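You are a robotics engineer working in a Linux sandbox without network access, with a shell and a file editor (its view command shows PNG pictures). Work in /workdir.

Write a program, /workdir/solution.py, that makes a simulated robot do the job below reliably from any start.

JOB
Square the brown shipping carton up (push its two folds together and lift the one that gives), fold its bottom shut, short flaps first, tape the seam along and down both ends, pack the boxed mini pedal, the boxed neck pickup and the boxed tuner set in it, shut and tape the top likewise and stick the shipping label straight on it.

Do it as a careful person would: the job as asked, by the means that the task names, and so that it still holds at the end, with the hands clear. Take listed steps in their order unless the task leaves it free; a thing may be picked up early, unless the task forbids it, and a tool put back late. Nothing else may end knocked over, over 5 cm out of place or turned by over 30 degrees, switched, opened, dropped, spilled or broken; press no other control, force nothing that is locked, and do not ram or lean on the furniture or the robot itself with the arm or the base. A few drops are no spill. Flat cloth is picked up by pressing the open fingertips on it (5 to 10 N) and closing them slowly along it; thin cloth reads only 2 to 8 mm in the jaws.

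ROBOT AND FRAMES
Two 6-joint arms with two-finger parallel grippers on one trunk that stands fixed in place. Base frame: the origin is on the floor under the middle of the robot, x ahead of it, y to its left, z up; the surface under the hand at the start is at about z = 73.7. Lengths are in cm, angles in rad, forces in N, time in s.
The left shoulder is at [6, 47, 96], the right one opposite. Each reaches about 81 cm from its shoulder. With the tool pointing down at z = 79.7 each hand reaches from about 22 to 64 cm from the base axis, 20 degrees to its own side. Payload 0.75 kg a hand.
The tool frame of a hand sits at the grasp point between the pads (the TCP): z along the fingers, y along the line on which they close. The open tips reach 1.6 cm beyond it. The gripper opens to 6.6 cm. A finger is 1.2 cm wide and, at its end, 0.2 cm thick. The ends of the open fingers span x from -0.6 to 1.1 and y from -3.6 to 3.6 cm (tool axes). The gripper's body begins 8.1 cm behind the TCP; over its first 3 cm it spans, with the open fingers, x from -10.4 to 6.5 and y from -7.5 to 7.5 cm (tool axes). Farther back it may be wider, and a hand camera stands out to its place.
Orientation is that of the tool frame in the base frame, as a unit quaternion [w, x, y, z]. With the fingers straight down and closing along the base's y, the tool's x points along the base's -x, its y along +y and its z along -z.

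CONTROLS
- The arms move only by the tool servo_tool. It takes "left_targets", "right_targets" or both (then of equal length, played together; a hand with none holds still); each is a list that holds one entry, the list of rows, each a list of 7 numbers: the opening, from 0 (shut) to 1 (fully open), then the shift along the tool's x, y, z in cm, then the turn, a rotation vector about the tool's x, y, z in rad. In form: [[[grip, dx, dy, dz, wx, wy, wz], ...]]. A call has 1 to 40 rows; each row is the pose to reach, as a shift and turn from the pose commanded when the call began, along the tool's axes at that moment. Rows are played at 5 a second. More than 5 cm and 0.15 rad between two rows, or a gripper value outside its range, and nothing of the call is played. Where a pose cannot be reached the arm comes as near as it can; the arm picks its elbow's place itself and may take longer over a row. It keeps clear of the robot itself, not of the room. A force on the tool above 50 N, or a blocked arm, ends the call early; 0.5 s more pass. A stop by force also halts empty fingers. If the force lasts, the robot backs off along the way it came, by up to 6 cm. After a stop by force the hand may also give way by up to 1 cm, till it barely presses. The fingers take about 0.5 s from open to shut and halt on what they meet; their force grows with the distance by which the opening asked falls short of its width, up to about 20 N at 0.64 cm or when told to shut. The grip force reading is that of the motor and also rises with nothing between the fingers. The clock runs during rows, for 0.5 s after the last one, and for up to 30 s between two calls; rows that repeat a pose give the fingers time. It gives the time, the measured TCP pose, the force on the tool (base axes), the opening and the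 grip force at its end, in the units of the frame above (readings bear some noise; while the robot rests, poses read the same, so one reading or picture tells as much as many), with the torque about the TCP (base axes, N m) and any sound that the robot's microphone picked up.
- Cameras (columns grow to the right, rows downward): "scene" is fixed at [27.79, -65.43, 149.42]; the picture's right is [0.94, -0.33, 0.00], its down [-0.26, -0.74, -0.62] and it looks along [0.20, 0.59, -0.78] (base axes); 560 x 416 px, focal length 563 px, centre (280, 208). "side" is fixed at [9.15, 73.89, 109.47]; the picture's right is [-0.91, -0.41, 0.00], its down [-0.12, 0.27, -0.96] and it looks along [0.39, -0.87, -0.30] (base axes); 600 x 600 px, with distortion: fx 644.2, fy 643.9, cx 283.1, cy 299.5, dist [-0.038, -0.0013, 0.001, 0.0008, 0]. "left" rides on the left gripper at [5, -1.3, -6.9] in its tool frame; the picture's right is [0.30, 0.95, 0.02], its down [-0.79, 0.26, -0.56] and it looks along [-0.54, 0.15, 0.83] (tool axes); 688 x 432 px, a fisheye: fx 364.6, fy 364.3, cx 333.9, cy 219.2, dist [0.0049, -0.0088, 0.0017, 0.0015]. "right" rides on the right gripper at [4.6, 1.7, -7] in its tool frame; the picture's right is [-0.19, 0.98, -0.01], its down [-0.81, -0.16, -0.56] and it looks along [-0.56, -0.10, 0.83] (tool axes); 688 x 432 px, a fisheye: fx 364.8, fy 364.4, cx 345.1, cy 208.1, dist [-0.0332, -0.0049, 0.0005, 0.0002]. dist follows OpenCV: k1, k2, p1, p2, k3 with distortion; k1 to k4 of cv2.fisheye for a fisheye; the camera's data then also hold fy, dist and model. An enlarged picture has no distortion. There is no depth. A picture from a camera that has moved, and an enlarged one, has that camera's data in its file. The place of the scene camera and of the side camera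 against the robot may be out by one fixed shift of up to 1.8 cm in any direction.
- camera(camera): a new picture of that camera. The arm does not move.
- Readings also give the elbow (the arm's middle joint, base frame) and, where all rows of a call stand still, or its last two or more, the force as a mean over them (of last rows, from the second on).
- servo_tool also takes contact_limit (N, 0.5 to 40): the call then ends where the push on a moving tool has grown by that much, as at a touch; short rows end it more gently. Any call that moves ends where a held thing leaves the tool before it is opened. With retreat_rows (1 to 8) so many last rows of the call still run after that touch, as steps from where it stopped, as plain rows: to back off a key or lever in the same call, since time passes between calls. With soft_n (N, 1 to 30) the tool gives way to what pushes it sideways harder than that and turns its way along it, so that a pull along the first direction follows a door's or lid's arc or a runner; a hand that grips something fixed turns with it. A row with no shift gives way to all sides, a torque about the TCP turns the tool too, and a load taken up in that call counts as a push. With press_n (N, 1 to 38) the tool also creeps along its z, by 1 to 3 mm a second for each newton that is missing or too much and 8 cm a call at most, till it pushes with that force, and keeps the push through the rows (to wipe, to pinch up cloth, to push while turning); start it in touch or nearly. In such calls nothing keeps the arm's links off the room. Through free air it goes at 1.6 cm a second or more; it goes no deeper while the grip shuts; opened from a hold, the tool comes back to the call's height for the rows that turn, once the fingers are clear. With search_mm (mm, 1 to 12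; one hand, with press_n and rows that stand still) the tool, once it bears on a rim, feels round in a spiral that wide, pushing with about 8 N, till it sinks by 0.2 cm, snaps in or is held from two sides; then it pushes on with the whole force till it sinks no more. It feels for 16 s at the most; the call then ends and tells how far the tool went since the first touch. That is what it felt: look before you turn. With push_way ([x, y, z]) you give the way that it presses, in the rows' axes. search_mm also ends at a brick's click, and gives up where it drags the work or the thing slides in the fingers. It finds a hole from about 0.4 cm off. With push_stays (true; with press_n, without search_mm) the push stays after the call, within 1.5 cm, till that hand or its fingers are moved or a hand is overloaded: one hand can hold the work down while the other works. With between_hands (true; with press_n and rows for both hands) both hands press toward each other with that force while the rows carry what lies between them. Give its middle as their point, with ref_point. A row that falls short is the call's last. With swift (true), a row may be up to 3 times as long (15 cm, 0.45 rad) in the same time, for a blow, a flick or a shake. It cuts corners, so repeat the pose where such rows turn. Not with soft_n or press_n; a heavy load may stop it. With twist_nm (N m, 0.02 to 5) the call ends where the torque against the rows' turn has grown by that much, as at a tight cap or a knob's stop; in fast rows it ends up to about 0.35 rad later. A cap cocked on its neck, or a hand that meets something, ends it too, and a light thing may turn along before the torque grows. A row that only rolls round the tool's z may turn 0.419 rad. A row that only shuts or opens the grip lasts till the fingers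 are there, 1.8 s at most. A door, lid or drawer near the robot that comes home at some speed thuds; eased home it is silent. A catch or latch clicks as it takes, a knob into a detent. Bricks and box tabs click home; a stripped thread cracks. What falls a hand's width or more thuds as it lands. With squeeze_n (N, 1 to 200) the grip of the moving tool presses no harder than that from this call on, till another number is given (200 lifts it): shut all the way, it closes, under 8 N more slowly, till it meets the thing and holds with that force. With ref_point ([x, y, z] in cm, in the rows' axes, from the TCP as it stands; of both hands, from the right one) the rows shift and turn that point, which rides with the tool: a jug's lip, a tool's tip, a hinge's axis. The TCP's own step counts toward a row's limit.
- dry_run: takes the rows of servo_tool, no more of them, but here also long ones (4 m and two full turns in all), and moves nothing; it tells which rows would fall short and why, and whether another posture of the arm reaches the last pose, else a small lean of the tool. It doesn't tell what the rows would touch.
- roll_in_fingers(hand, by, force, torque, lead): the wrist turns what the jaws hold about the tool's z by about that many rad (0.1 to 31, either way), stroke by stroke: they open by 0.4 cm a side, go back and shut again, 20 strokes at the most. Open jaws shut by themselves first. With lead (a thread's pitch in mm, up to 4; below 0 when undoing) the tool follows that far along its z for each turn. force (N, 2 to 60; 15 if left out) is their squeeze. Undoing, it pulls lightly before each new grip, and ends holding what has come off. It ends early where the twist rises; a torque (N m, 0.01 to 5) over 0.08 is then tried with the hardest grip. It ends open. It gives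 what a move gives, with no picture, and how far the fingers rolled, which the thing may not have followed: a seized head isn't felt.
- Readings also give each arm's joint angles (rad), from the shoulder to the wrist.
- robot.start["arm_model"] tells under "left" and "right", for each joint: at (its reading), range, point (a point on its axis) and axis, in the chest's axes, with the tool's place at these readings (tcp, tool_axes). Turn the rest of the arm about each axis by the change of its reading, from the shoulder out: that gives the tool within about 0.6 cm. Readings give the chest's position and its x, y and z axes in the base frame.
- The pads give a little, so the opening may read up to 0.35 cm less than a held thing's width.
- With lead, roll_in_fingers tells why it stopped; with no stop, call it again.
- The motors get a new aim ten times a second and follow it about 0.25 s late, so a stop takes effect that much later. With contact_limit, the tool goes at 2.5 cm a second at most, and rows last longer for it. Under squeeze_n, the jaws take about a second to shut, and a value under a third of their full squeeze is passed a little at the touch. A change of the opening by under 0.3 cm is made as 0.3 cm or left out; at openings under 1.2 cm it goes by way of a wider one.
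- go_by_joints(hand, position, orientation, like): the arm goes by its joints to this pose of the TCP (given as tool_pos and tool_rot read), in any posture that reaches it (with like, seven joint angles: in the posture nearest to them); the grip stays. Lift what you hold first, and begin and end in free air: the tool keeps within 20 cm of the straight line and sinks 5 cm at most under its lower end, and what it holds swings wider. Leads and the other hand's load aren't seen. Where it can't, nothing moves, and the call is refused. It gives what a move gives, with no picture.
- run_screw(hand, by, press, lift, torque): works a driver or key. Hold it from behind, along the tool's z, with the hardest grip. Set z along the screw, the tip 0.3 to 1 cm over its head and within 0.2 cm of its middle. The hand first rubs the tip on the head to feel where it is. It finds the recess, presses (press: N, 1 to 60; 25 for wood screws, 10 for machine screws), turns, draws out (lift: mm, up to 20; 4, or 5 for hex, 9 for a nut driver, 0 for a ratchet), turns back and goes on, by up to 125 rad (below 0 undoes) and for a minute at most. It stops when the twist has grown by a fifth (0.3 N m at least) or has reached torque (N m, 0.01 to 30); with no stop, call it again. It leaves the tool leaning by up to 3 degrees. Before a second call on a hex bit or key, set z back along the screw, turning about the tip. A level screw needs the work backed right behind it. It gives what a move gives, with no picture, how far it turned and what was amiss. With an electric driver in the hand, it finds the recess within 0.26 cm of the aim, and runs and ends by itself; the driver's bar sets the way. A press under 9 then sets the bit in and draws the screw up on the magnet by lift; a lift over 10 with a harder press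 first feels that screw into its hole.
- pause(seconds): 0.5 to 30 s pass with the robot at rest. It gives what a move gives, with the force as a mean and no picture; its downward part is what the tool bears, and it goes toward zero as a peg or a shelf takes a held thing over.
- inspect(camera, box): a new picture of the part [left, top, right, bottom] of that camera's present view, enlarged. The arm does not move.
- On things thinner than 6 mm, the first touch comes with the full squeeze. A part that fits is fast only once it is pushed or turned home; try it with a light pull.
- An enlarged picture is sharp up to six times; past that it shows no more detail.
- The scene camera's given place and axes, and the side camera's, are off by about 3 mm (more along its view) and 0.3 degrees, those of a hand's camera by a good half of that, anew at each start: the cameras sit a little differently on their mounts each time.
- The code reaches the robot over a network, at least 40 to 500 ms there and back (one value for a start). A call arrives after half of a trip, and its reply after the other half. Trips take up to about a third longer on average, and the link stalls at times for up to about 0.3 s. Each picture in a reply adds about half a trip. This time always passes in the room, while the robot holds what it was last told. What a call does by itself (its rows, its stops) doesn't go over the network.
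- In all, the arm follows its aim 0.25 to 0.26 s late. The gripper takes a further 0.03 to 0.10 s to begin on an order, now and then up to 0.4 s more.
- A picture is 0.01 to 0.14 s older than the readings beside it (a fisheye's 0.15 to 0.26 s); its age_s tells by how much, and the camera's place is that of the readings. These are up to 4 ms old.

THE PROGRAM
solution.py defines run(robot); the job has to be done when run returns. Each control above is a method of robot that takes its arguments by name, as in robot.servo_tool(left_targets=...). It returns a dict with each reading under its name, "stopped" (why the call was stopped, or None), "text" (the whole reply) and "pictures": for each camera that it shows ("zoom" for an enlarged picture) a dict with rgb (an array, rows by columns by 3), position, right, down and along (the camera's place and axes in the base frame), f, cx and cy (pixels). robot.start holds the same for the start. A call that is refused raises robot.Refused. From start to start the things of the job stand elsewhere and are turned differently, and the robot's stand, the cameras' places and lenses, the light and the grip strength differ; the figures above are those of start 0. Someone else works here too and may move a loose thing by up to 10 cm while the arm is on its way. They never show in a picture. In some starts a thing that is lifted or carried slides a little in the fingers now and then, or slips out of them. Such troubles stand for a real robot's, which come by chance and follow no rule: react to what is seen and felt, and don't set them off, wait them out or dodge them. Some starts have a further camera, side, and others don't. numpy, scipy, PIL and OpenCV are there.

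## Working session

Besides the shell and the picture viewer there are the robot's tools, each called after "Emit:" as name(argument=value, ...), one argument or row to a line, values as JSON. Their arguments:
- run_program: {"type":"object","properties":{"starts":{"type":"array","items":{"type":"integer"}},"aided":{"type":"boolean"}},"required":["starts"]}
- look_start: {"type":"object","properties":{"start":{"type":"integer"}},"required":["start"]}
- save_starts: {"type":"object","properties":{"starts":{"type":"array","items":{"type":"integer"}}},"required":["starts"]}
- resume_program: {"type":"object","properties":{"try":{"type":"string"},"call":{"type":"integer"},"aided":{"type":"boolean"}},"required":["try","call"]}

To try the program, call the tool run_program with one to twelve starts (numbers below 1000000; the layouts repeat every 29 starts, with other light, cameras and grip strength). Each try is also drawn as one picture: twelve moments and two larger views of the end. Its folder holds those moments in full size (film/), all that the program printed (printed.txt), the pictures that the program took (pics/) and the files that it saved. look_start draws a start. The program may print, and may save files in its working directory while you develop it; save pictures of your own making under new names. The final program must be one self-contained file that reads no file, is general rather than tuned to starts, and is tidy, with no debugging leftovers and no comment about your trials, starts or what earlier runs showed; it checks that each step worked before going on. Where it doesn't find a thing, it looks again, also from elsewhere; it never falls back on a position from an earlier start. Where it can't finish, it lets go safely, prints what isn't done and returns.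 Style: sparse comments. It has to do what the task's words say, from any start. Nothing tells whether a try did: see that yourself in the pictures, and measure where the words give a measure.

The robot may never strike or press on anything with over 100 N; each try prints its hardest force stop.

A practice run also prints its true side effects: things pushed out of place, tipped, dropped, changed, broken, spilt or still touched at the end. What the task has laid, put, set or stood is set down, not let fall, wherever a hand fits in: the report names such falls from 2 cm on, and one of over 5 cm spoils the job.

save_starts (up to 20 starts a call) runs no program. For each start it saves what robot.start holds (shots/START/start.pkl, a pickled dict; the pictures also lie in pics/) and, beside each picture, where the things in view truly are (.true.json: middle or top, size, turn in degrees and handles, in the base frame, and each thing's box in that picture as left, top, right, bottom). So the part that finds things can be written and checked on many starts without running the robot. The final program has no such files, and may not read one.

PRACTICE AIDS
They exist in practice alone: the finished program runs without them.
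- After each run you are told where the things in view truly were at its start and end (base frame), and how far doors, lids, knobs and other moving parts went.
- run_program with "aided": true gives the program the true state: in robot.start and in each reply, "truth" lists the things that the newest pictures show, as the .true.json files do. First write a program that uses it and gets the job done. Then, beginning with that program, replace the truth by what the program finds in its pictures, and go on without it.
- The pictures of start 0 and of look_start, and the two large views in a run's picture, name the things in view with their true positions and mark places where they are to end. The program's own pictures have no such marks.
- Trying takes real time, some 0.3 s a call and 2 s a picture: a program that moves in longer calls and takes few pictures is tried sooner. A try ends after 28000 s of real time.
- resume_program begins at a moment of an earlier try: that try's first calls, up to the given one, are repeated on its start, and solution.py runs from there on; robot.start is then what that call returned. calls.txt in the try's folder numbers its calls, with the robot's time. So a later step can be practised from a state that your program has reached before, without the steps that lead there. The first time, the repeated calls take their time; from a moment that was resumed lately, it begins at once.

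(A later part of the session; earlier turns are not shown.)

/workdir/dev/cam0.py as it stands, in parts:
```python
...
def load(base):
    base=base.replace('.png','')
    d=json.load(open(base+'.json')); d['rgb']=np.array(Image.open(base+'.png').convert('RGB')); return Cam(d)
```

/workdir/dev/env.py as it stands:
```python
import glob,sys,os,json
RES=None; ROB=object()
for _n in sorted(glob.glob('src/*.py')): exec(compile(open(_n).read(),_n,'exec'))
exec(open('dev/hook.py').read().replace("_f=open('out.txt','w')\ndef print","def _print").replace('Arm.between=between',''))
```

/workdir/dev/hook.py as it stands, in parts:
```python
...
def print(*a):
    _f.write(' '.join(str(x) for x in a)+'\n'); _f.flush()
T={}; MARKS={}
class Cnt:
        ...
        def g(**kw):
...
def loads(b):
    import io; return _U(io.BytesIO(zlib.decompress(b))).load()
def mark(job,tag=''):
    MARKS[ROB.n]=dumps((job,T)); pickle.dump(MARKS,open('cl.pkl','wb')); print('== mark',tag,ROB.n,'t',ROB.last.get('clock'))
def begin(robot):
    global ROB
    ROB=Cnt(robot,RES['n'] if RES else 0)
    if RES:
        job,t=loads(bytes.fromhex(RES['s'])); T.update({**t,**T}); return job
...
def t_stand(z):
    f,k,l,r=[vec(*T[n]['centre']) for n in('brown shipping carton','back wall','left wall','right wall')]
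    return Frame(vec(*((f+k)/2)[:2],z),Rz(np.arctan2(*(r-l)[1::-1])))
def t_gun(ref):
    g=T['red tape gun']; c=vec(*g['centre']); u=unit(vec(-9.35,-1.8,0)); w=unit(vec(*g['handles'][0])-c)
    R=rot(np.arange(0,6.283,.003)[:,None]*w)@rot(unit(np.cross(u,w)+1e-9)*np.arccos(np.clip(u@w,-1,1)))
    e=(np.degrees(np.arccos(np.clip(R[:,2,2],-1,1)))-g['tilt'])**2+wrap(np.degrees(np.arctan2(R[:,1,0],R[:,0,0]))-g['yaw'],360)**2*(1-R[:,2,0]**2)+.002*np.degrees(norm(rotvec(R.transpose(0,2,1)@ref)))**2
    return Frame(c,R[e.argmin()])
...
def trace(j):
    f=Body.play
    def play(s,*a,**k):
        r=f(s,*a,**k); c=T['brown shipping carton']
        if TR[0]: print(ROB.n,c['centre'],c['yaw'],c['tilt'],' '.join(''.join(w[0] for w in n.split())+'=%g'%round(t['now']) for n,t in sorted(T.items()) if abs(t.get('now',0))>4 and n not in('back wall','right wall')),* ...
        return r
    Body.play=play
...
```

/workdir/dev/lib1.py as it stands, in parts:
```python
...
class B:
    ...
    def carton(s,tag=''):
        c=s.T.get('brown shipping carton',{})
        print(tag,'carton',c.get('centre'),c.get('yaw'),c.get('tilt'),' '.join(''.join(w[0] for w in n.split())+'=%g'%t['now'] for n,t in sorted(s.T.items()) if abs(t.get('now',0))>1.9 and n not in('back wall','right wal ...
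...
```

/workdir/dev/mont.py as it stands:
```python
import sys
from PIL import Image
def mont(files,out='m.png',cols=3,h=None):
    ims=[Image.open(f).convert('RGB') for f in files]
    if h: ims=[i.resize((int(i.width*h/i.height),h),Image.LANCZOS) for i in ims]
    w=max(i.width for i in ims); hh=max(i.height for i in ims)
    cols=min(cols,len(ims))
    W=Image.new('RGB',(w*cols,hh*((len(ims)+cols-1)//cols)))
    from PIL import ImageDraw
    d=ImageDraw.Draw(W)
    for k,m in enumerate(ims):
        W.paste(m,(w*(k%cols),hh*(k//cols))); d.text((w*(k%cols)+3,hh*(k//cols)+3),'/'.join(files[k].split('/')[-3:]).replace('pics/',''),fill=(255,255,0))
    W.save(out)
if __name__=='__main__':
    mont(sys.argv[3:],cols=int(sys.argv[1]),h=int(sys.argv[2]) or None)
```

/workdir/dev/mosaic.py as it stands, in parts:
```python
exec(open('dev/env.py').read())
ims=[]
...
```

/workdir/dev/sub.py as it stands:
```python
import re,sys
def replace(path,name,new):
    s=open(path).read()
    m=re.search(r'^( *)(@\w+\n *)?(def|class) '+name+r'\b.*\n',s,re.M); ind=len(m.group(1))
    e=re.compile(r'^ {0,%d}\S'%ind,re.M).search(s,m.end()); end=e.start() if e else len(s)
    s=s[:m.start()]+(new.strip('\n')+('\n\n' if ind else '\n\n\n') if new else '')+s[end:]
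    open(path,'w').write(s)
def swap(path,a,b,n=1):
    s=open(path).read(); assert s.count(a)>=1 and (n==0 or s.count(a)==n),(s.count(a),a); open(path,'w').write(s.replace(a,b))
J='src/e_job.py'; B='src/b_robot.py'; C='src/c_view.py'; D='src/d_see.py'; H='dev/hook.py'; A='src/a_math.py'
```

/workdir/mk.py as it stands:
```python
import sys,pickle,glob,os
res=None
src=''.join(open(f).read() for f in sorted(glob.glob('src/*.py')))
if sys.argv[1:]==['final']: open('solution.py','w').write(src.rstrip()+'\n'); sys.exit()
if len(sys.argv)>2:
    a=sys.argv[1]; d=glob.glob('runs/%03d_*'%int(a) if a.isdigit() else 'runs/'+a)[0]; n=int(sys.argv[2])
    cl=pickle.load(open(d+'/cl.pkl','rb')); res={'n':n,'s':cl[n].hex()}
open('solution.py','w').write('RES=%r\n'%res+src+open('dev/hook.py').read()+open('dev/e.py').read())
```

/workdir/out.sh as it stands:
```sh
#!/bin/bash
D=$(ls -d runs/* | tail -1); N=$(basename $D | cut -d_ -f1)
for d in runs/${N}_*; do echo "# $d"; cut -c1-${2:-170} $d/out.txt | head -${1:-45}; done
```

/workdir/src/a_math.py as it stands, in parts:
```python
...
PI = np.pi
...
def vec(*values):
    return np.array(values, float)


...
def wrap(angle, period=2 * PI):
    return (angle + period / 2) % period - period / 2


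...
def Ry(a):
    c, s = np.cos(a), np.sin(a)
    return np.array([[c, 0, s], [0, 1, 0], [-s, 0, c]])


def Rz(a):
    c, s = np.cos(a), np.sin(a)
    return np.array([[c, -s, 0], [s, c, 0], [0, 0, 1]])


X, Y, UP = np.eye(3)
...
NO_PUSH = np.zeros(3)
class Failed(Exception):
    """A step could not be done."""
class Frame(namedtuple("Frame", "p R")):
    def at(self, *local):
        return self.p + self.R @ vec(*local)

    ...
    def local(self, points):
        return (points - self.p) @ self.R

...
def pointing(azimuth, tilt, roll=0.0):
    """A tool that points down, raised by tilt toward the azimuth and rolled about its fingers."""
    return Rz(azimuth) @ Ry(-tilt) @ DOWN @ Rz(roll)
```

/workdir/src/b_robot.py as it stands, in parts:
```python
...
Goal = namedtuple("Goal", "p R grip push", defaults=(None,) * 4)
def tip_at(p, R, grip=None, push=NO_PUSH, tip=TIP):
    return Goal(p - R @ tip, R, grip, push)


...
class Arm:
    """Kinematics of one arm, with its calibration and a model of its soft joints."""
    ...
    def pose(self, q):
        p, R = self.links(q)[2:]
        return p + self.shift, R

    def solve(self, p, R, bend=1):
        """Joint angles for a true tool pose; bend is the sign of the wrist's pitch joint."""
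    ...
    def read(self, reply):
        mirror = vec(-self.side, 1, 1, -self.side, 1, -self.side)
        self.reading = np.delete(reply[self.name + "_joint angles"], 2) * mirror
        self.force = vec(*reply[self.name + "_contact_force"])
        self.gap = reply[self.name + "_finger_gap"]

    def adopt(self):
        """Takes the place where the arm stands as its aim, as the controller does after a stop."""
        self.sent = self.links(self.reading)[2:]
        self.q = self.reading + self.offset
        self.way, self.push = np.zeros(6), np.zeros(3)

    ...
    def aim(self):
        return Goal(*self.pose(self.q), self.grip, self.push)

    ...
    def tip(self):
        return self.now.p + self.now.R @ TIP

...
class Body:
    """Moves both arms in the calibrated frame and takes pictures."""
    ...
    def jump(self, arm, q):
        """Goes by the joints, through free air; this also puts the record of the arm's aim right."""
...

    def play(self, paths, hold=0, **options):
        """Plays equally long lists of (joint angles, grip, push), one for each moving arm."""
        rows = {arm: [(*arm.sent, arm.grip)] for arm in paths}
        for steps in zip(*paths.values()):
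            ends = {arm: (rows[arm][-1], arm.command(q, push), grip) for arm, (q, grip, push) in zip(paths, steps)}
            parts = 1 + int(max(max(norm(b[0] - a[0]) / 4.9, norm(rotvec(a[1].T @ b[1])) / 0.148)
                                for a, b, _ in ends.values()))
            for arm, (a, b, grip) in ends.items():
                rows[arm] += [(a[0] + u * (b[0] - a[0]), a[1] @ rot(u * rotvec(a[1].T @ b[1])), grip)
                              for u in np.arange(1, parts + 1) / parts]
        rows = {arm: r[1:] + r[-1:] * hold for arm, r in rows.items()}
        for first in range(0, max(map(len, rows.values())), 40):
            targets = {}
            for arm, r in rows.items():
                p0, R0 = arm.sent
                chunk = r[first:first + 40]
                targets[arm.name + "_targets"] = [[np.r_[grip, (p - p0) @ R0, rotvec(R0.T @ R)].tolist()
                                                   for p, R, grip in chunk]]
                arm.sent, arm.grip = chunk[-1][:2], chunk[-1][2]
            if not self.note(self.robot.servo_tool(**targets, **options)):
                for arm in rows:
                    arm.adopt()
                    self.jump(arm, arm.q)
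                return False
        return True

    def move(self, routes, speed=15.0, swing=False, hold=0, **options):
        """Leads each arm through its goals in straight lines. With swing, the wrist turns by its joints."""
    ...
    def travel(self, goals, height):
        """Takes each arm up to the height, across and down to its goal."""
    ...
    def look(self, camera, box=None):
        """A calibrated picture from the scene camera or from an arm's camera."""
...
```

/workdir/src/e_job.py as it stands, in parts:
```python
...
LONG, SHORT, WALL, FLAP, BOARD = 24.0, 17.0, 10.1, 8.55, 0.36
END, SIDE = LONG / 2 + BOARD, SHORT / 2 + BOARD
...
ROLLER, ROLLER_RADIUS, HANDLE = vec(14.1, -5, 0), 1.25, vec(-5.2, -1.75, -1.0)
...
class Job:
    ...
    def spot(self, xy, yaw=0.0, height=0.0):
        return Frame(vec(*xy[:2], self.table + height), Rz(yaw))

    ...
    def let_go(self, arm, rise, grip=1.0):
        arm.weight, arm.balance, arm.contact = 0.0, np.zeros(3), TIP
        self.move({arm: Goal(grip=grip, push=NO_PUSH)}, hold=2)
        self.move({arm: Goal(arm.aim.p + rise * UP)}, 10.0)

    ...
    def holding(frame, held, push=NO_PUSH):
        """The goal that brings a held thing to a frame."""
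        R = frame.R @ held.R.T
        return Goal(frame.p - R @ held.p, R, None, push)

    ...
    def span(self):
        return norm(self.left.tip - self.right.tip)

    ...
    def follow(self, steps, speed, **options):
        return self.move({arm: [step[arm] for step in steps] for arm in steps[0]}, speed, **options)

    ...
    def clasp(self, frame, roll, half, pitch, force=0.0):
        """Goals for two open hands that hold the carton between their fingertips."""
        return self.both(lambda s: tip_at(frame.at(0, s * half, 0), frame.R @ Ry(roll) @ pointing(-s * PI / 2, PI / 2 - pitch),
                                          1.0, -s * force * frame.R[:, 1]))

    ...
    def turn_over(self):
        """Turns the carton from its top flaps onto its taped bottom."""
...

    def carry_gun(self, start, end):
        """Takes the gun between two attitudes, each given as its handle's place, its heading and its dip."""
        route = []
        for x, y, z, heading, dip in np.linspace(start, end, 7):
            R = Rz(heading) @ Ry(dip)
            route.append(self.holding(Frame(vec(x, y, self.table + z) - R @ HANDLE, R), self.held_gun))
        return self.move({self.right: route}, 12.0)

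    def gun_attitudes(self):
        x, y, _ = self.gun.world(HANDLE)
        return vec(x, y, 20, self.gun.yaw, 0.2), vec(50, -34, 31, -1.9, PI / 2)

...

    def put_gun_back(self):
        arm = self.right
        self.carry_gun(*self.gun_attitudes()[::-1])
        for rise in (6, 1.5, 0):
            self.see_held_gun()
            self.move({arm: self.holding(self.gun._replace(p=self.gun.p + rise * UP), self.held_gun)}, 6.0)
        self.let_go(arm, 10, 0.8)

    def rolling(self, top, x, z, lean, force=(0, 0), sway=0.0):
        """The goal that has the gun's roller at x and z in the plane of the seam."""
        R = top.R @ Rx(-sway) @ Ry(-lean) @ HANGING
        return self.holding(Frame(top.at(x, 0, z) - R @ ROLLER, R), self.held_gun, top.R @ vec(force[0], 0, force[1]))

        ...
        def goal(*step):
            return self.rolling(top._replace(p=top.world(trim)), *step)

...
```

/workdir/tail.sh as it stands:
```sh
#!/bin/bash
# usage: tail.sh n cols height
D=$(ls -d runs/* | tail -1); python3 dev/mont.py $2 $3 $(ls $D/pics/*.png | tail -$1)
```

View /workdir/m.png

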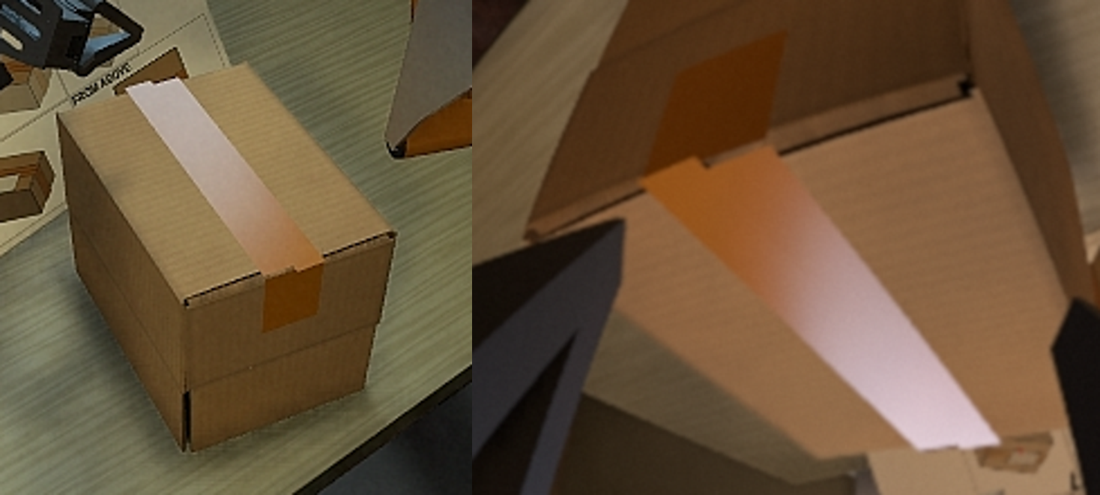

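```bash
cd /workdir && python3 - <<'E'
exec(open('dev/sub.py').read())
replace(J,'put_gun_back','''
    def put_gun_back(self):
        arm, (lying, hanging) = self.right, self.gun_attitudes()
        self.body.jump(arm, arm.solve(*self.gun_goal(hanging)[:2]))
        self.carry_gun(hanging, lying)
        self.move({arm: [self.holding(self.gun._replace(p=self.gun.p + rise * UP), self.held_gun) for rise in (5, 0)]}, 6.0)
        self.let_go(arm, 10, 0.8)
''')
replace(J,'carry_gun','''
    def gun_goal(self, attitude):
        """The goal for an attitude of the gun: its handle's place, its heading and its dip."""
        x, y, z, heading, dip = attitude
        R = Rz(heading) @ Ry(dip)
        return self.holding(Frame(vec(x, y, self.table + z) - R @ HANDLE, R), self.held_gun)

    def carry_gun(self, start, end):
        return self.move({self.right: [self.gun_goal(attitude) for attitude in np.linspace(start, end, 7)]}, 12.0)
''')
exec(open('dev/env.py').read())
cl=pickle.load(open('runs/060_start14/cl.pkl','rb'))
j,t=loads(cl[248]); a=j.right
top=j.spot(j.carton.p,wrap(j.carton.yaw,PI),j.rim+BOARD)
for x,z,lean in((-12,8,.7),(-7,8,.6)):
  q0=a.solve(*j.rolling(top,x,z,lean)[:2],bend=-1); q1=a.solve(*j.gun_goal(j.gun_attitudes()[1])[:2])
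  print(a.q,q0,q1)
  for u in np.linspace(0,1,6):
    p,R=a.pose(q0+u*(q1-q0)); print(p,top.local(p+R@a.contact))
E
```

```text
[ 1.74  0.01  1.84  1.7  -0.88  0.84] [ 1.55 -0.1   1.76  1.96 -0.73  0.55] [-0.06  0.06  1.87  1.14  1.04  1.41]
[ 19.63   0.07 117.7 ] [-12.  -0.   8.]
[ 30.45  -0.49 118.1 ] [-1.9   4.46  8.09]
[ 39.88  -4.67 116.69] [7.35 3.8  6.26]
[ 46.97 -12.12 113.5 ] [13.98 -1.94  2.14]
[ 50.62 -22.22 109.19] [ 16.25 -12.03  -3.14]
[ 49.95 -33.7  104.9 ] [ 12.85 -24.56  -7.31]
[ 1.74  0.01  1.84  1.7  -0.88  0.84] [ 1.32 -0.13  1.73  2.26 -0.55  0.29] [-0.06  0.06  1.87  1.14  1.04  1.41]
[ 26.12  -1.67 118.61] [-7. -0.  8.]
[ 35.98  -3.83 119.82] [3.49 3.1  9.41]
[ 43.62  -8.34 118.85] [11.81  2.05  8.48]
[ 48.9  -14.97 115.51] [16.85 -3.13  4.37]
[ 51.26 -23.63 110.43] [ 17.55 -12.39  -1.83]
[ 49.95 -33.7  104.9 ] [ 12.85 -24.56  -7.31]
```

```bash
cd /workdir && python3 - <<'E'
exec(open('dev/sub.py').read())
swap(J,"arm.solve(*self.gun_goal(hanging)[:2]))","arm.solve(*self.gun_goal(hanging + (0, 0, self.rim - 7, 0, 0))[:2]))")
E
cat > dev/e.py <<'E'
def run(robot):
  try:
    j=begin(robot); c=j.carton; top=j.spot(c.p,wrap(c.yaw,PI),j.rim+BOARD)
    j.let_go(j.left,6); j.move({j.left:Goal(j.left.aim.p+vec(0,16,4))})
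    j.move({j.right:j.rolling(top,-12,8,.7)})
    f=Body.play
    def play(s,*a,**k):
        r=f(s,*a,**k); g=T['red tape gun']; print(ROB.n,g['centre'],g['yaw'],g['tilt'],g['foot_top_z'],j.right.lag); return r
    Body.play=play
    j.put_gun_back(); Body.play=f; print(j.gun.p,j.gun.yaw); j.see_gun(); print(T['red tape gun']); mark(j,'back')
    trace(j); j.turn_over(); j.look('scene'); j.carton=j.spot(j.HOME+(2,0)); j.rim+=8.5; j.see_carton('up'); j.rim-=8.5; mark(j,'turned')
  except Exception: print(traceback.format_exc()[-300:])
E
python3 mk.py 60 248
```

```text
(no output)
```

Emit:
resume_program(
  try="060_start14",
  call=248,
  aided=true,
)

```text
start 14: the program ran to its end; ended at 543 s after 44 calls; force stops 0; side effects: none; picture: runs/061_start14/film.png
truly, at the start (base frame, cm): brown shipping carton middle [44.8, -11.0, 74.2], turned -71.0 degrees; boxed mini pedal middle [30.3, 27.1, 76.1], turned 102.0 degrees; brown shipping carton inside top [40.6, -12.4, 82.8], turned -71.0 degrees; boxed neck pickup middle [41.3, 17.6, 75.8], turned -89.0 degrees; boxed tuner set middle [31.8, 7.5, 75.9], turned -101.0 degrees; shipping label middle [51.9, 20.9, 81.5], turned -85.0 degrees; brown shipping carton left bottom flap middle [35.2, -10.5, 74.9], turned to 0.0 degrees (shut 90.0, open 0.0); brown shipping carton front bottom flap middle [35.9, -14.0, 74.2], turned to 0.0 degrees (shut 90.0, open 0.0); brown shipping carton left wall middle [43.7, -7.7, 74.9], turned to 2.0 degrees (shut 90.0, open 0.0); brown shipping carton back bottom flap middle [41.3, -30.1, 75.2], turned to 0.0 degrees (shut 90.0, open 0.0); label feeder middle [54.5, 21.2, 77.7], turned -85.0 degrees; brown shipping carton back wall middle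 [50.2, -27.1, 75.2], turned to 178.0 degrees (shut 90.0, open 0.0); brown shipping carton left top flap middle [52.2, -4.8, 74.9], turned to 0.0 degrees (shut 90.0, open 0.0); brown shipping carton right bottom flap middle [42.8, -33.3, 74.5], turned to -0.0 degrees (shut 90.0, open 0.0); brown shipping carton front top flap middle [53.7, -8.0, 74.2], turned to 0.0 degrees (shut 90.0, open 0.0); power plug middle [38.9, 39.2, 74.6], turned -126.0 degrees
truly, at the end (base frame, cm): brown shipping carton middle [41.6, -14.8, 87.6], turned -2.0 degrees; boxed mini pedal middle [30.3, 27.1, 76.1], turned 102.0 degrees; brown shipping carton inside top [42.0, -6.1, 92.1], turned -2.0 degrees; boxed neck pickup middle [40.3, 26.1, 75.8], turned -90.0 degrees; boxed tuner set middle [40.4, 35.8, 76.4], turned 0.0 degrees; shipping label middle [51.9, 20.9, 81.5], turned -85.0 degrees; brown shipping carton front bottom flap middle [41.8, -10.5, 92.7], turned to 90.2 degrees (shut 90.0, open 0.0); brown shipping carton back bottom flap middle [42.8, -1.8, 92.7], turned to 90.2 degrees (shut 90.0, open 0.0); brown shipping carton left bottom flap middle [34.4, -6.0, 92.3], turned to 90.3 degrees (shut 90.0, open 0.0); brown shipping carton back wall middle [42.9, 2.5, 87.6], turned to 92.3 degrees (shut 90.0, open 0.0); brown shipping carton right bottom flap middle [50.2, -6.3, 92.3], turned to 90.0 degrees (shut 90.0, open 0.0); brown shipping carton left wall middle [30.1, -5.7, 87.6], turned to 87.7 degrees (shut 90.0, open 0.0); brown shipping carton right wall middle [54.5, -6.6, 87.6], turned to 87.7 degrees (shut 90.0, open 0.0); brown shipping carton front top flap middle [41.6, -14.7, 78.3], turned to 1.7 degrees (shut 90.0, open 0.0); brown shipping carton back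 top flap middle [42.9, 2.6, 78.3], turned to -0.8 degrees (shut 90.0, open 0.0); brown shipping carton left top flap middle [30.1, -5.7, 78.7], turned to 0.0 degrees (shut 90.0, open 0.0)
truly, parts that move: brown shipping carton left bottom flap turns from 90 (shut) to 0 (open) degrees: 0 at the start, 0 to 90.4 on the way, 90.3 at the end; brown shipping carton front bottom flap turns from 90 (shut) to 0 (open) degrees: 0 at the start, 0 to 90.3 on the way, 90.2 at the end; brown shipping carton left wall turns from 90 (shut) to 0 (open) degrees: 2 at the start, 2 to 87.7 on the way, 87.7 at the end; brown shipping carton back bottom flap turns from 90 (shut) to 0 (open) degrees: 0 at the start, 0 to 90.3 on the way, 90.2 at the end; brown shipping carton back wall turns from 90 (shut) to 0 (open) degrees: 178 at the start, 92.3 to 178 on the way, 92.3 at the end; brown shipping carton left top flap turns from 90 (shut) to 0 (open) degrees: 0 at the start, 0 to 0 on the way, 0 at the end; brown shipping carton right bottom flap turns from 90 (shut) to 0 (open) degrees: -0 at the start, -0 to 90 on the way, 90 at the end; brown shipping carton front top flap turns from 90 (shut) to 0 (open) degrees: 0 at the start, -1.2 to 2.2 on the way, 1.7 at the end
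```

```bash
cd /workdir && ./out.sh 50 200; ./tail.sh 4 4 300
```

```text
# runs/061_start14
  REFUSED go_by_joints it found no way there; nothing moved
  CLIP 253 right 1.1 [ 0.01  0.08  1.84 -3.08 -1.06 -2.67]
  ! 254 ['right hand out of reach, approached as far as the arm can: row 33 (row 33: joint 4 at its end (1 is at the shoulder); short by 0.2 cm and 0.07 rad)']
255 [35.6, -16.3, 109.0] -20.0 91 [92.5, 125.6] [-0.04 -0.01 -0.08]
  ! 256 ['right hand out of reach, approached as far as the arm can: row 2 (row 2: joint 4 at its end (1 is at the shoulder); short by 0.2 cm and 0.07 rad)']
257 [36.1, -17.2, 108.5] -23.0 88 [92.1, 125.0] [0.   0.11 0.11]
  CLIP 257 right 0.8 [ 0.91 -0.38  2.14  3.05 -0.26 -0.55]
  ! 258 ['heard: thud']
258 [36.1, -17.2, 108.5] -23.0 88 [92.1, 125.0] [-0.02  0.02  0.04]
  CLIP 258 right 2.1 [ 0.91 -0.39  1.81  3.09 -0.6  -0.63]
259 [36.1, -17.2, 108.5] -23.0 88 [92.1, 125.0] [-0.1  -0.03  0.17]
[ 50.9 -46.6  76.9] -0.169137099773743
  CLIP 259 right 3.7 [ 0.    0.41  1.22 -3.12 -1.71 -3.05]
{'name': 'red tape gun', 'centre': [53.5, -53.5, 76.9], 'size': [30.7, 12.5, 5.8], 'yaw': 73.0, 'tilt': 0, 'foot_top_z': [74.0, 79.8], 'handles': [[52.4, -63.0, 76.9]]}
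== mark back 265 t 472.1
  CLIP 265 right 2.0 [ 0.    0.41  1.1  -3.05 -1.83 -2.95]
266 [38.8, -15.8, 87.6] -12.0 90 bbf=90 fbf=90 lbf=90 lw=88 rbf=90 [ 0.1 -0.1 -0.1] [-0.  -0.  -0.2]
268 [38.8, -15.8, 87.6] -12.0 90 bbf=90 fbf=90 lbf=90 lw=88 rbf=90 [-0.1  0.1  0.2] [-0.1 -0.  -0.1]
269 [38.8, -15.8, 87.6] -12.0 90 bbf=90 fbf=90 lbf=90 lw=88 rbf=90 [-0.1  0.1  0.1] [-0.1 -0.  -0.1]
shut carton [38.8, -15.8, 87.6] -12.0 90 bbf=90 fbf=90 lbf=90 lw=88 rbf=90
273 [38.8, -15.8, 87.6] -12.0 90 bbf=90 fbf=90 lbf=90 lw=88 rbf=90 [ 0.  -0.  -0.2] [-0.  -0.1  0. ]
274 [38.8, -15.6, 87.6] -12.0 90 bbf=90 fbf=90 lbf=90 lw=88 rbf=90 [-0.4 -0.4 -0.1] [-0.3  0.4  0.2]
  ! 276 ['right hand out of reach, approached as far as the arm can: row 31 (row 31: joint 6 at its end (1 is at the shoulder); short by 0.2 cm and 0.07 rad)']
278 [41.6, -14.6, 87.6] -2.0 90 bbf=90 fbf=90 lbf=90 lw=88 rbf=90 [ 0. -0.  0.] [0. 0. 0.]
  ! 279 ['right hand out of reach, approached as far as the arm can: row 7 (row 7: joint 6 at its end (1 is at the shoulder); short by 0.2 cm and 0.07 rad)']
281 [41.6, -14.7, 87.6] -2.0 90 bbf=90 fbf=90 lbf=90 lw=88 rbf=90 [-0. -0. -0.] [0. 0. 0.]
  ! 282 ['right hand out of reach, approached as far as the arm can: row 7 (row 7: joint 6 at its end (1 is at the shoulder); short by 0.2 cm and 0.07 rad)']
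284 [41.6, -14.8, 87.6] -2.0 90 bbf=90 fbf=90 lbf=90 lw=88 rbf=90 [-0.  -0.1 -0.1] [-0. -0. -0.]
286 [41.6, -14.8, 87.6] -2.0 90 bbf=90 fbf=90 lbf=90 lw=88 rbf=90 [-0.   0.1  0.2] [-0.1 -0.   0.1]
288 [41.6, -14.8, 87.6] -2.0 90 bbf=90 fbf=90 lbf=90 lw=88 rbf=90 [-0.1  0.   0.1] [ 0. -0.  0.]
289 [41.6, -14.8, 87.6] -2.0 90 bbf=90 fbf=90 lbf=90 lw=88 rbf=90 [-0.1  0.   0.1] [ 0. -0.  0.]
up carton [41.6, -14.8, 87.6] -2.0 90 bbf=90 fbf=90 lbf=90 lw=88 rbf=90
== mark turned 292 t 540.8
```

View /workdir/m.png

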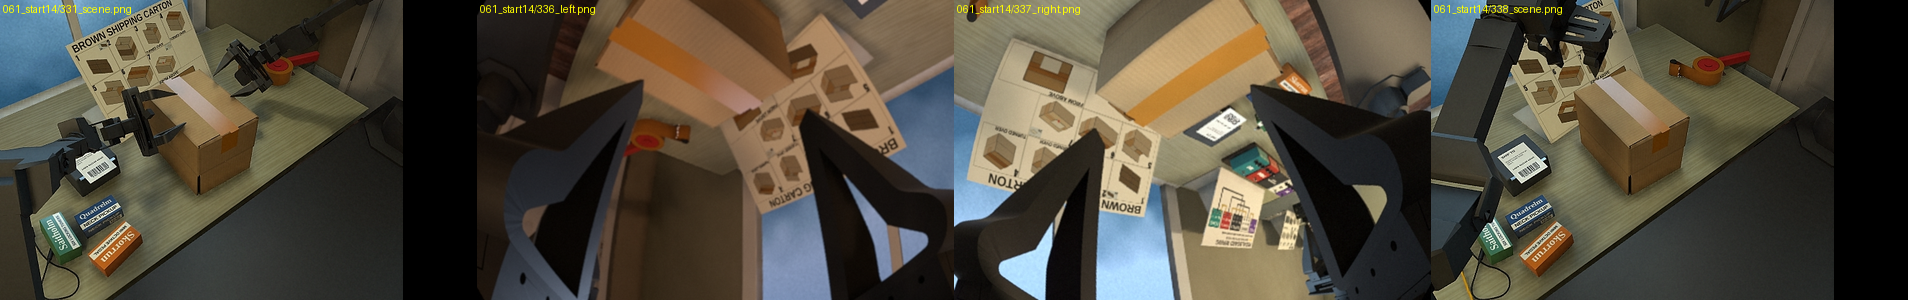

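```bash
cd /workdir && python3 - <<'E'
exec(open('dev/sub.py').read())
swap(B,'''    def play(self, paths''','''    def sweep(self, arm, q):
        """Turns the joints evenly to q, which can take the wrist through its straight position."""
        steps = 2 + int(np.abs(q - arm.q).max() / 0.07)
        self.play({arm: [(step, arm.grip, NO_PUSH) for step in np.linspace(arm.q, q, steps)]})
        if np.abs(arm.reading + arm.offset - q).max() > 0.4 and not self.jump(arm, q):
            arm.adopt()
            raise Failed(f"the {arm.name} wrist would not turn")

    def play(self, paths''')
swap(J,"self.body.jump(arm, arm.solve(*self.gun_goal(","self.body.sweep(arm, arm.solve(*self.gun_goal(")
swap('dev/e.py',"j.right.lag); return r","j.right.q,j.right.reading+j.right.offset); assert r; return r")
E
python3 mk.py 60 248
```

```text
(no output)
```

Emit:
resume_program(
  try="060_start14",
  call=248,
  aided=true,
)

```text
start 14: the program ran to its end; ended at 527 s after 37 calls; force stops 2, the hardest at 50 N; side effects: none; picture: runs/062_start14/film.png
truly, at the start (base frame, cm): brown shipping carton middle [44.8, -11.0, 74.2], turned -71.0 degrees; boxed mini pedal middle [30.3, 27.1, 76.1], turned 102.0 degrees; brown shipping carton inside top [40.6, -12.4, 82.8], turned -71.0 degrees; boxed neck pickup middle [41.3, 17.6, 75.8], turned -89.0 degrees; boxed tuner set middle [31.8, 7.5, 75.9], turned -101.0 degrees; shipping label middle [51.9, 20.9, 81.5], turned -85.0 degrees; brown shipping carton left bottom flap middle [35.2, -10.5, 74.9], turned to 0.0 degrees (shut 90.0, open 0.0); brown shipping carton front bottom flap middle [35.9, -14.0, 74.2], turned to 0.0 degrees (shut 90.0, open 0.0); brown shipping carton left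 wall middle [43.7, -7.7, 74.9], turned to 2.0 degrees (shut 90.0, open 0.0); brown shipping carton back bottom flap middle [41.3, -30.1, 75.2], turned to 0.0 degrees (shut 90.0, open 0.0); label feeder middle [54.5, 21.2, 77.7], turned -85.0 degrees; brown shipping carton back wall middle [50.2, -27.1, 75.2], turned to 178.0 degrees (shut 90.0, open 0.0); brown shipping carton left top flap middle [52.2, -4.8, 74.9], turned to 0.0 degrees (shut 90.0, open 0.0); brown shipping carton right bottom flap middle [42.8, -33.3, 74.5], turned to -0.0 degrees (shut 90.0, open 0.0); brown shipping carton front top flap middle [53.7, -8.0, 74.2], turned to 0.0 degrees (shut 90.0, open 0.0); power plug middle [38.9, 39.2, 74.6], turned -126.0 degrees
truly, at the end (base frame, cm): brown shipping carton middle [49.4, -15.3, 87.6], turned -2.0 degrees; boxed mini pedal middle [30.3, 27.1, 76.1], turned 102.0 degrees; brown shipping carton inside top [49.7, -6.6, 92.1], turned -2.0 degrees; boxed neck pickup middle [40.3, 26.1, 75.8], turned -90.0 degrees; boxed tuner set middle [40.4, 35.8, 76.4], turned 0.0 degrees; shipping label middle [51.9, 20.9, 81.5], turned -85.0 degrees; brown shipping carton left bottom flap middle [42.1, -6.5, 92.1], turned to 93.3 degrees (shut 90.0, open 0.0); brown shipping carton front bottom flap middle [49.6, -10.9, 92.7], turned to 90.2 degrees (shut 90.0, open 0.0); brown shipping carton back bottom flap middle [50.5, -2.2, 92.7], turned to 90.2 degrees (shut 90.0, open 0.0); brown shipping carton left wall middle [37.8, -6.2, 87.6], turned to 87.7 degrees (shut 90.0, open 0.0); brown shipping carton back wall middle [50.6, 2.1, 87.6], turned to 92.3 degrees (shut 90.0, open 0.0); brown shipping carton right bottom flap middle [57.9, -6.7, 92.3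], turned to 90.0 degrees (shut 90.0, open 0.0); brown shipping carton left top flap middle [37.8, -6.2, 78.7], turned to 0.0 degrees (shut 90.0, open 0.0); brown shipping carton front top flap middle [49.4, -15.2, 78.3], turned to 0.7 degrees (shut 90.0, open 0.0); brown shipping carton back top flap middle [50.6, 2.0, 78.3], turned to 1.3 degrees (shut 90.0, open 0.0); brown shipping carton right wall middle [62.2, -7.0, 87.6], turned to 87.7 degrees (shut 90.0, open 0.0)
truly, parts that move: brown shipping carton left bottom flap turns from 90 (shut) to 0 (open) degrees: 0 at the start, 0 to 98.5 on the way, 93.3 at the end; brown shipping carton front bottom flap turns from 90 (shut) to 0 (open) degrees: 0 at the start, 0 to 90.2 on the way, 90.2 at the end; brown shipping carton left wall turns from 90 (shut) to 0 (open) degrees: 2 at the start, 2 to 87.7 on the way, 87.7 at the end; brown shipping carton back bottom flap turns from 90 (shut) to 0 (open) degrees: 0 at the start, 0 to 90.3 on the way, 90.2 at the end; brown shipping carton back wall turns from 90 (shut) to 0 (open) degrees: 178 at the start, 92.3 to 178 on the way, 92.3 at the end; brown shipping carton left top flap turns from 90 (shut) to 0 (open) degrees: 0 at the start, 0 to 0 on the way, 0 at the end; brown shipping carton right bottom flap turns from 90 (shut) to 0 (open) degrees: -0 at the start, -0 to 90 on the way, 90 at the end; brown shipping carton front top flap turns from 90 (shut) to 0 (open) degrees: 0 at the start, -0.1 to 13.5 on the way, 0.7 at the end
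```

```bash
cd /workdir && ./out.sh 50 200; ./tail.sh 4 4 300
```

```text
# runs/062_start14
253 [51.0, -35.9, 111.3] -137.0 87 [95.7, 126.8] [-0.06 -0.    1.55  0.98  1.23  1.78] [-0.06  0.    1.55  0.98  1.23  1.77]
254 [51.6, -46.8, 94.0] -10.0 12 [87.6, 100.4] [-0.06 -0.01  2.07  0.12  0.73  0.05] [-0.06 -0.    2.06  0.12  0.74  0.05]
256 [51.6, -46.7, 77.7] -10.0 5 [74.1, 81.4] [-0.05  0.45  2.34  2.88  0.21 -2.74] [-0.04  0.44  2.34  2.87  0.21 -2.73]
257 [51.6, -46.5, 76.9] -12.0 0 [74.0, 79.8] [-0.05  0.45  2.34  2.88  0.21 -2.74] [-0.01  0.44  2.34  2.86  0.21 -2.72]
258 [51.6, -46.5, 76.9] -12.0 0 [74.0, 79.8] [-0.05  0.11  2.33  0.36  0.16 -0.22] [-0.04  0.11  2.32  0.33  0.16 -0.18]
[ 50.9 -46.6  76.9] -0.169137099773743
{'name': 'red tape gun', 'centre': [51.6, -46.5, 76.9], 'size': [30.7, 12.5, 5.8], 'yaw': -12.0, 'tilt': 0, 'foot_top_z': [74.0, 79.8], 'handles': [[42.1, -46.1, 76.9]]}
== mark back 263 t 481.9
264 [38.8, -15.9, 87.6] -12.0 90 bbf=90 fbf=90 lbf=90 lw=88 rbf=90 [ 0.  -0.2 -0.1] [-0.   0.   0.2]
265 [38.8, -15.9, 87.6] -12.0 90 bbf=90 fbf=90 lbf=90 lw=88 rbf=90 [0.1 0.1 0.1] [0.1 0.  0. ]
266 [38.8, -15.9, 87.6] -12.0 90 bbf=90 fbf=90 lbf=90 lw=88 rbf=90 [0.1 0.1 0.1] [0.1 0.  0. ]
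shut carton [38.8, -15.9, 87.6] -12.0 90 bbf=90 fbf=90 lbf=90 lw=88 rbf=90
270 [38.8, -15.9, 87.6] -12.0 90 bbf=90 fbf=90 lbf=90 lw=88 rbf=90 [ 0.  -0.  -0.4] [-0.   0.1 -0. ]
271 [38.8, -15.7, 87.6] -12.0 90 bbf=90 fbf=90 lbf=90 lw=88 rbf=90 [-0.5 -0.4 -0. ] [-0.2  0.5  0.2]
272 [49.4, -14.7, 87.6] -1.0 90 bbf=90 fbf=90 lbf=90 lw=88 rbf=90 [1.8 1.6 0.2] [ 1.2 -1.5  0. ]
  STOP 273 stopped in row 7 (right hand): the force on the tool passed its limit at 50 N (the readings are from after the
275 [49.4, -16.1, 87.6] -2.0 90 bbf=90 fbf=90 ftf=8 lbf=96 lw=88 rbf=90 [-0.  0. -0.] [0. 0. 0.]
  STOP 276 stopped in row 11 (right hand): the force on the tool passed its limit at 50 N (the readings are from after th
278 [49.4, -16.9, 87.4] -2.0 89 bbf=90 fbf=90 ftf=14 lbf=96 lw=88 rbf=90 [ 0.  0. -0.] [-0. -0. -0.]
280 [49.4, -15.3, 87.6] -2.0 90 bbf=90 fbf=90 lbf=93 lw=88 rbf=90 [0.1 0.  0.3] [-0.1  0.1  0.1]
281 [49.4, -15.3, 87.6] -2.0 90 bbf=90 fbf=90 lbf=93 lw=88 rbf=90 [-0.  -0.1  0.1] [-0.1 -0.  -0.2]
282 [49.4, -15.3, 87.6] -2.0 90 bbf=90 fbf=90 lbf=93 lw=88 rbf=90 [-0.  -0.1  0.1] [-0.1 -0.  -0.2]
up carton [49.4, -15.3, 87.6] -2.0 90 bbf=90 fbf=90 lbf=93 lw=88 rbf=90
== mark turned 285 t 524.8
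```

View /workdir/m.png

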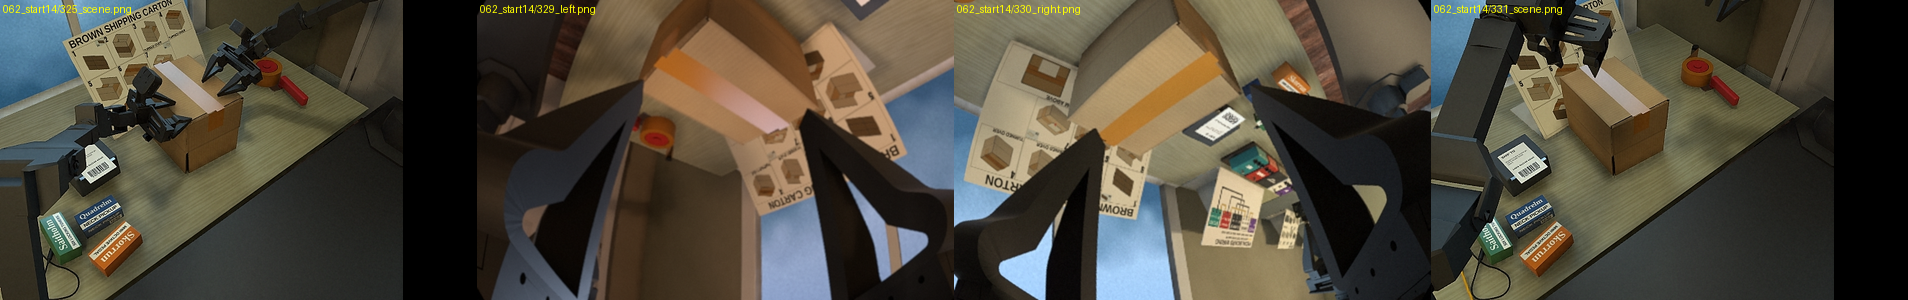

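```bash
cd /workdir && cat > dev/e.py <<'E'
def run(robot):
  try:
    j=begin(robot); self=j; carton=t_stand(j.table); trace(j)
    grip, high = self.spot(carton.p, carton.yaw, 12.0), self.spot(self.HOME + (2, 0), 0, 20.5)
    self.travel(self.clasp(grip, PI, SIDE + 4, -0.3), self.table + 26)
    self.follow([self.clasp(grip, PI, SIDE + 0.3, -0.3), self.clasp(grip, PI, SIDE, -0.3, 7)], 5.0)
    self.follow([self.clasp(grip._replace(p=grip.p+3*UP), PI, SIDE, -0.3, 7)], 5.0)
    for roll, pitch in ((PI, -0.3), (0.875*PI,-.22),(0.75 * PI, -0.15), (PI / 2, 0), (PI / 4, 0.15), (0, 0.3)):
        self.follow([self.clasp(high, roll, SIDE, pitch, 7)], 10.0); print('   ',j.span(),j.left.tip,j.right.tip,j.left.q,j.right.q); j.look('scene')
        if j.span()<16: break
  except Exception: print(traceback.format_exc()[-300:])
E
python3 mk.py 62 263
python3 - <<'E'
exec(open('dev/env.py').read())
a=Arm('right')
for n in range(20):
    for f in glob.glob('shots/%d/pics/*.true.json'%n):
        d=json.load(open(f)); d=d if isinstance(d,list) else d.get('things',d)
        for t in d: T[t['name']]=t
    g=t_gun(np.eye(3)); goal=tip_at(g.at(-5,-1.75,-2.7),g.R@pointing(0,.22),.7,tip=vec(.25,0,1.6))
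    print(n,g.p,round(np.degrees(g.yaw)),*[a.solve(goal.p+z*UP,goal.R)[3:] for z in(0,6,17)])
E
```

```text
Traceback (most recent call last):
  File "<stdin>", line 7, in <module>
  File "<string>", line 60, in t_gun
KeyError: 'red tape gun'
```

Emit:
resume_program(
  try="062_start14",
  call=263,
  aided=true,
)

```text
start 14: the program ran to its end; ended at 500 s after 8 calls; force stops 0; side effects: ship box front bottom is still touched; picture: runs/063_start14/film.png
truly, at the start (base frame, cm): brown shipping carton middle [44.8, -11.0, 74.2], turned -71.0 degrees; boxed mini pedal middle [30.3, 27.1, 76.1], turned 102.0 degrees; brown shipping carton inside top [40.6, -12.4, 82.8], turned -71.0 degrees; boxed neck pickup middle [41.3, 17.6, 75.8], turned -89.0 degrees; boxed tuner set middle [31.8, 7.5, 75.9], turned -101.0 degrees; shipping label middle [51.9, 20.9, 81.5], turned -85.0 degrees; brown shipping carton left bottom flap middle [35.2, -10.5, 74.9], turned to 0.0 degrees (shut 90.0, open 0.0); brown shipping carton front bottom flap middle [35.9, -14.0, 74.2], turned to 0.0 degrees (shut 90.0, open 0.0); brown shipping carton left wall middle [43.7, -7.7, 74.9], turned to 2.0 degrees (shut 90.0, open 0.0); brown shipping carton back bottom flap middle [41.3, -30.1, 75.2], turned to 0.0 degrees (shut 90.0, open 0.0); label feeder middle [54.5, 21.2, 77.7], turned -85.0 degrees; brown shipping carton back wall middle [50.2, -27.1, 75.2], turned to 178.0 degrees (shut 90.0, open 0.0); brown shipping carton left top flap middle [52.2, -4.8, 74.9], turned to 0.0 degrees (shut 90.0, open 0.0); brown shipping carton right bottom flap middle [42.8, -33.3, 74.5], turned to -0.0 degrees (shut 90.0, open 0.0); brown shipping carton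 front top flap middle [53.7, -8.0, 74.2], turned to 0.0 degrees (shut 90.0, open 0.0); power plug middle [38.9, 39.2, 74.6], turned -126.0 degrees
truly, at the end (base frame, cm): brown shipping carton middle [41.3, -15.9, 87.6], turned -5.0 degrees; boxed mini pedal middle [30.3, 27.1, 76.1], turned 102.0 degrees; brown shipping carton inside top [42.1, -7.2, 92.1], turned -5.0 degrees; boxed neck pickup middle [40.3, 26.1, 75.8], turned -90.0 degrees; boxed tuner set middle [40.4, 35.8, 76.4], turned 0.0 degrees; shipping label middle [51.9, 20.9, 81.5], turned -85.0 degrees; brown shipping carton front bottom flap middle [41.7, -11.6, 92.7], turned to 90.2 degrees (shut 90.0, open 0.0); brown shipping carton back bottom flap middle [43.1, -2.9, 92.7], turned to 90.3 degrees (shut 90.0, open 0.0); brown shipping carton back wall middle [43.5, 1.4, 87.6], turned to 92.3 degrees (shut 90.0, open 0.0); brown shipping carton left bottom flap middle [34.5, -6.7, 92.3], turned to 90.1 degrees (shut 90.0, open 0.0); brown shipping carton right bottom flap middle [50.3, -7.8, 92.3], turned to 90.0 degrees (shut 90.0, open 0.0); brown shipping carton right wall middle [54.5, -8.3, 87.6], turned to 87.7 degrees (shut 90.0, open 0.0); brown shipping carton left wall middle [30.3, -6.2, 87.6], turned to 87.7 degrees (shut 90.0, open 0.0); brown shipping carton back top flap middle [43.5, 1.2, 78.3], turned to 2.4 degrees (shut 90.0, open 0.0); brown shipping carton front top flap middle [41.3, -15.9, 78.3], turned to 0.2 degrees (shut 90.0, open 0.0); brown shipping carton left top flap middle [30.3, -6.2, 78.7], turned to 0.0 degrees (shut 90.0, open 0.0)
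truly, parts that move: brown shipping carton left bottom flap turns from 90 (shut) to 0 (open) degrees: 0 at the start, 0 to 90.4 on the way, 90.1 at the end; brown shipping carton front bottom flap turns from 90 (shut) to 0 (open) degrees: 0 at the start, 0 to 90.2 on the way, 90.2 at the end; brown shipping carton left wall turns from 90 (shut) to 0 (open) degrees: 2 at the start, 2 to 87.7 on the way, 87.7 at the end; brown shipping carton back bottom flap turns from 90 (shut) to 0 (open) degrees: 0 at the start, 0 to 90.3 on the way, 90.3 at the end; brown shipping carton back wall turns from 90 (shut) to 0 (open) degrees: 178 at the start, 92.3 to 178 on the way, 92.3 at the end; brown shipping carton left top flap turns from 90 (shut) to 0 (open) degrees: 0 at the start, 0 to 0 on the way, 0 at the end; brown shipping carton right bottom flap turns from 90 (shut) to 0 (open) degrees: -0 at the start, -0 to 90 on the way, 90 at the end; brown shipping carton front top flap turns from 90 (shut) to 0 (open) degrees: 0 at the start, 0 to 1.1 on the way, 0.2 at the end
```

```bash
cd /workdir && ./out.sh 50 200; ./tail.sh 4 4 300
```

```text
# runs/063_start14
264 [38.8, -15.9, 87.6] -12.0 90 bbf=90 fbf=90 lbf=90 lw=88 rbf=90 [ 0.  -0.2 -0.1] [-0.   0.1  0.3]
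265 [38.8, -15.9, 87.6] -12.0 90 bbf=90 fbf=90 lbf=90 lw=88 rbf=90 [-0.8  0.1 -2.7] [ 0.   0.1 -0. ]
266 [38.5, -14.5, 87.6] -12.0 90 bbf=90 fbf=90 lbf=90 lw=88 rbf=90 [-2.3 -1.1 -2.6] [ 0.5 -0.8  0.1]
267 [37.5, -15.0, 88.0] -11.0 91 bbf=90 fbf=90 lbf=90 lw=88 rbf=90 [-0.8 -0.7  0.4] [ 0.5 -0.3  0.4]
268 [41.4, -14.6, 92.6] 0.0 94 bbf=90 fbf=90 lbf=90 lw=88 rbf=90 [-0.5 -0.5  0.5] [-0.   0.2  0. ]
    18.397157799757117 [43.53  3.36 94.  ] [ 43.03 -15.02  94.47] [-0.57  0.5   1.72 -1.67  0.94 -0.98] [0.3  0.39 1.95 1.55 1.15 0.85]
270 [41.3, -15.9, 87.6] -5.0 90 bbf=90 fbf=90 lbf=90 lw=88 rbf=90 [1.7 1.5 0. ] [ 1.3 -1.6 -0.4]
    14.668106099181687 [41.24  1.37 94.45] [ 41.61 -13.28  94.95] [-0.59  0.5   1.81 -1.9   0.94 -0.39] [0.31 0.39 2.04 1.74 1.16 0.31]
```

View /workdir/m.png

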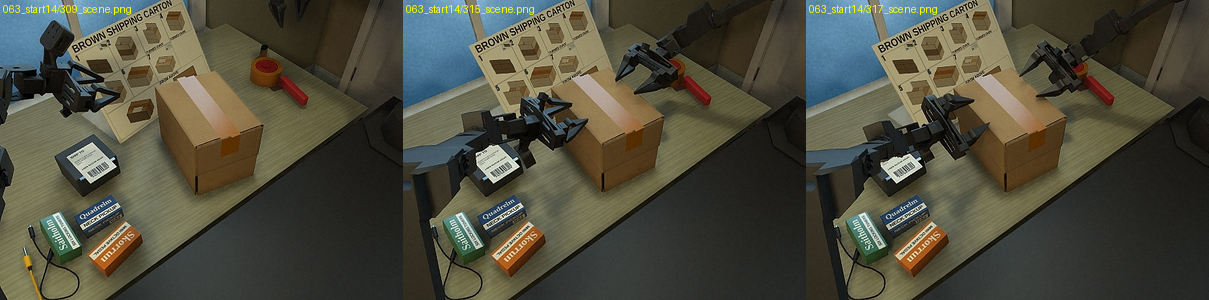

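```bash
cd /workdir && cat > dev/e.py <<'E'
def run(robot):
  try:
    j=begin(robot); self=j
    for roll,pitch,F in ((0,.5,7),(0,.5,11),(0,.1,7),(PI/2,0,7),(PI,-.55,11)):
        carton=t_stand(j.table); grip = self.spot(carton.p, carton.yaw, 12.5); up=grip._replace(p=grip.p+2*UP)
        self.travel(self.clasp(grip, roll, SIDE + 2, pitch), self.table + (26 if ROB.n==263 else 17))
        self.follow([self.clasp(grip, roll, SIDE + 0.3, pitch), self.clasp(grip, roll, SIDE, pitch, F)], 5.0)
        o=[roll,pitch,F,round(j.span(),2),j.left.lag,j.right.lag]; z0=j.right.tip[2]
        for k in range(2):
            self.follow([self.clasp(up, roll, SIDE, pitch, F)], 5.0,hold=10*k); c=T['brown shipping carton']; o+=['|',round(j.right.tip[2]-z0,1),round(c['centre'][2]-87.6,1),c['tilt'],round(j.span(),2)]
        print(*o,j.left.force,j.right.force)
        self.follow([self.clasp(grip, roll, SIDE, pitch, F),self.clasp(grip, roll, SIDE+2, pitch)], 5.0); j.look('scene')
  except Exception: print(traceback.format_exc()[-300:])
E
python3 mk.py 62 263
python3 - <<'E'
exec(open('dev/env.py').read())
a=Arm('right')
for n in range(20):
    T.clear()
    for f in glob.glob('shots/%d/**/*.true.json'%n,recursive=True):
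        d=json.load(open(f)); d=d if isinstance(d,list) else d.get('things',d)
        for t in d: T[t['name']]=t
    if 'red tape gun' not in T: print(n,'-'); continue
    g=t_gun(np.eye(3)); goal=tip_at(g.at(-5,-1.75,-2.7),g.R@pointing(0,.22),.7,tip=vec(.25,0,1.6))
    print(n,g.p,round(np.degrees(g.yaw)),*[a.solve(goal.p+z*UP,goal.R)[3:] for z in(0,6,17)])
E
```

```text
0 -
1 -
2 -
3 -
4 -
5 -
6 -
7 -
8 -
9 -
10 -
11 -
12 -
13 -
14 -
15 -
16 -
17 -
18 -
19 -
```

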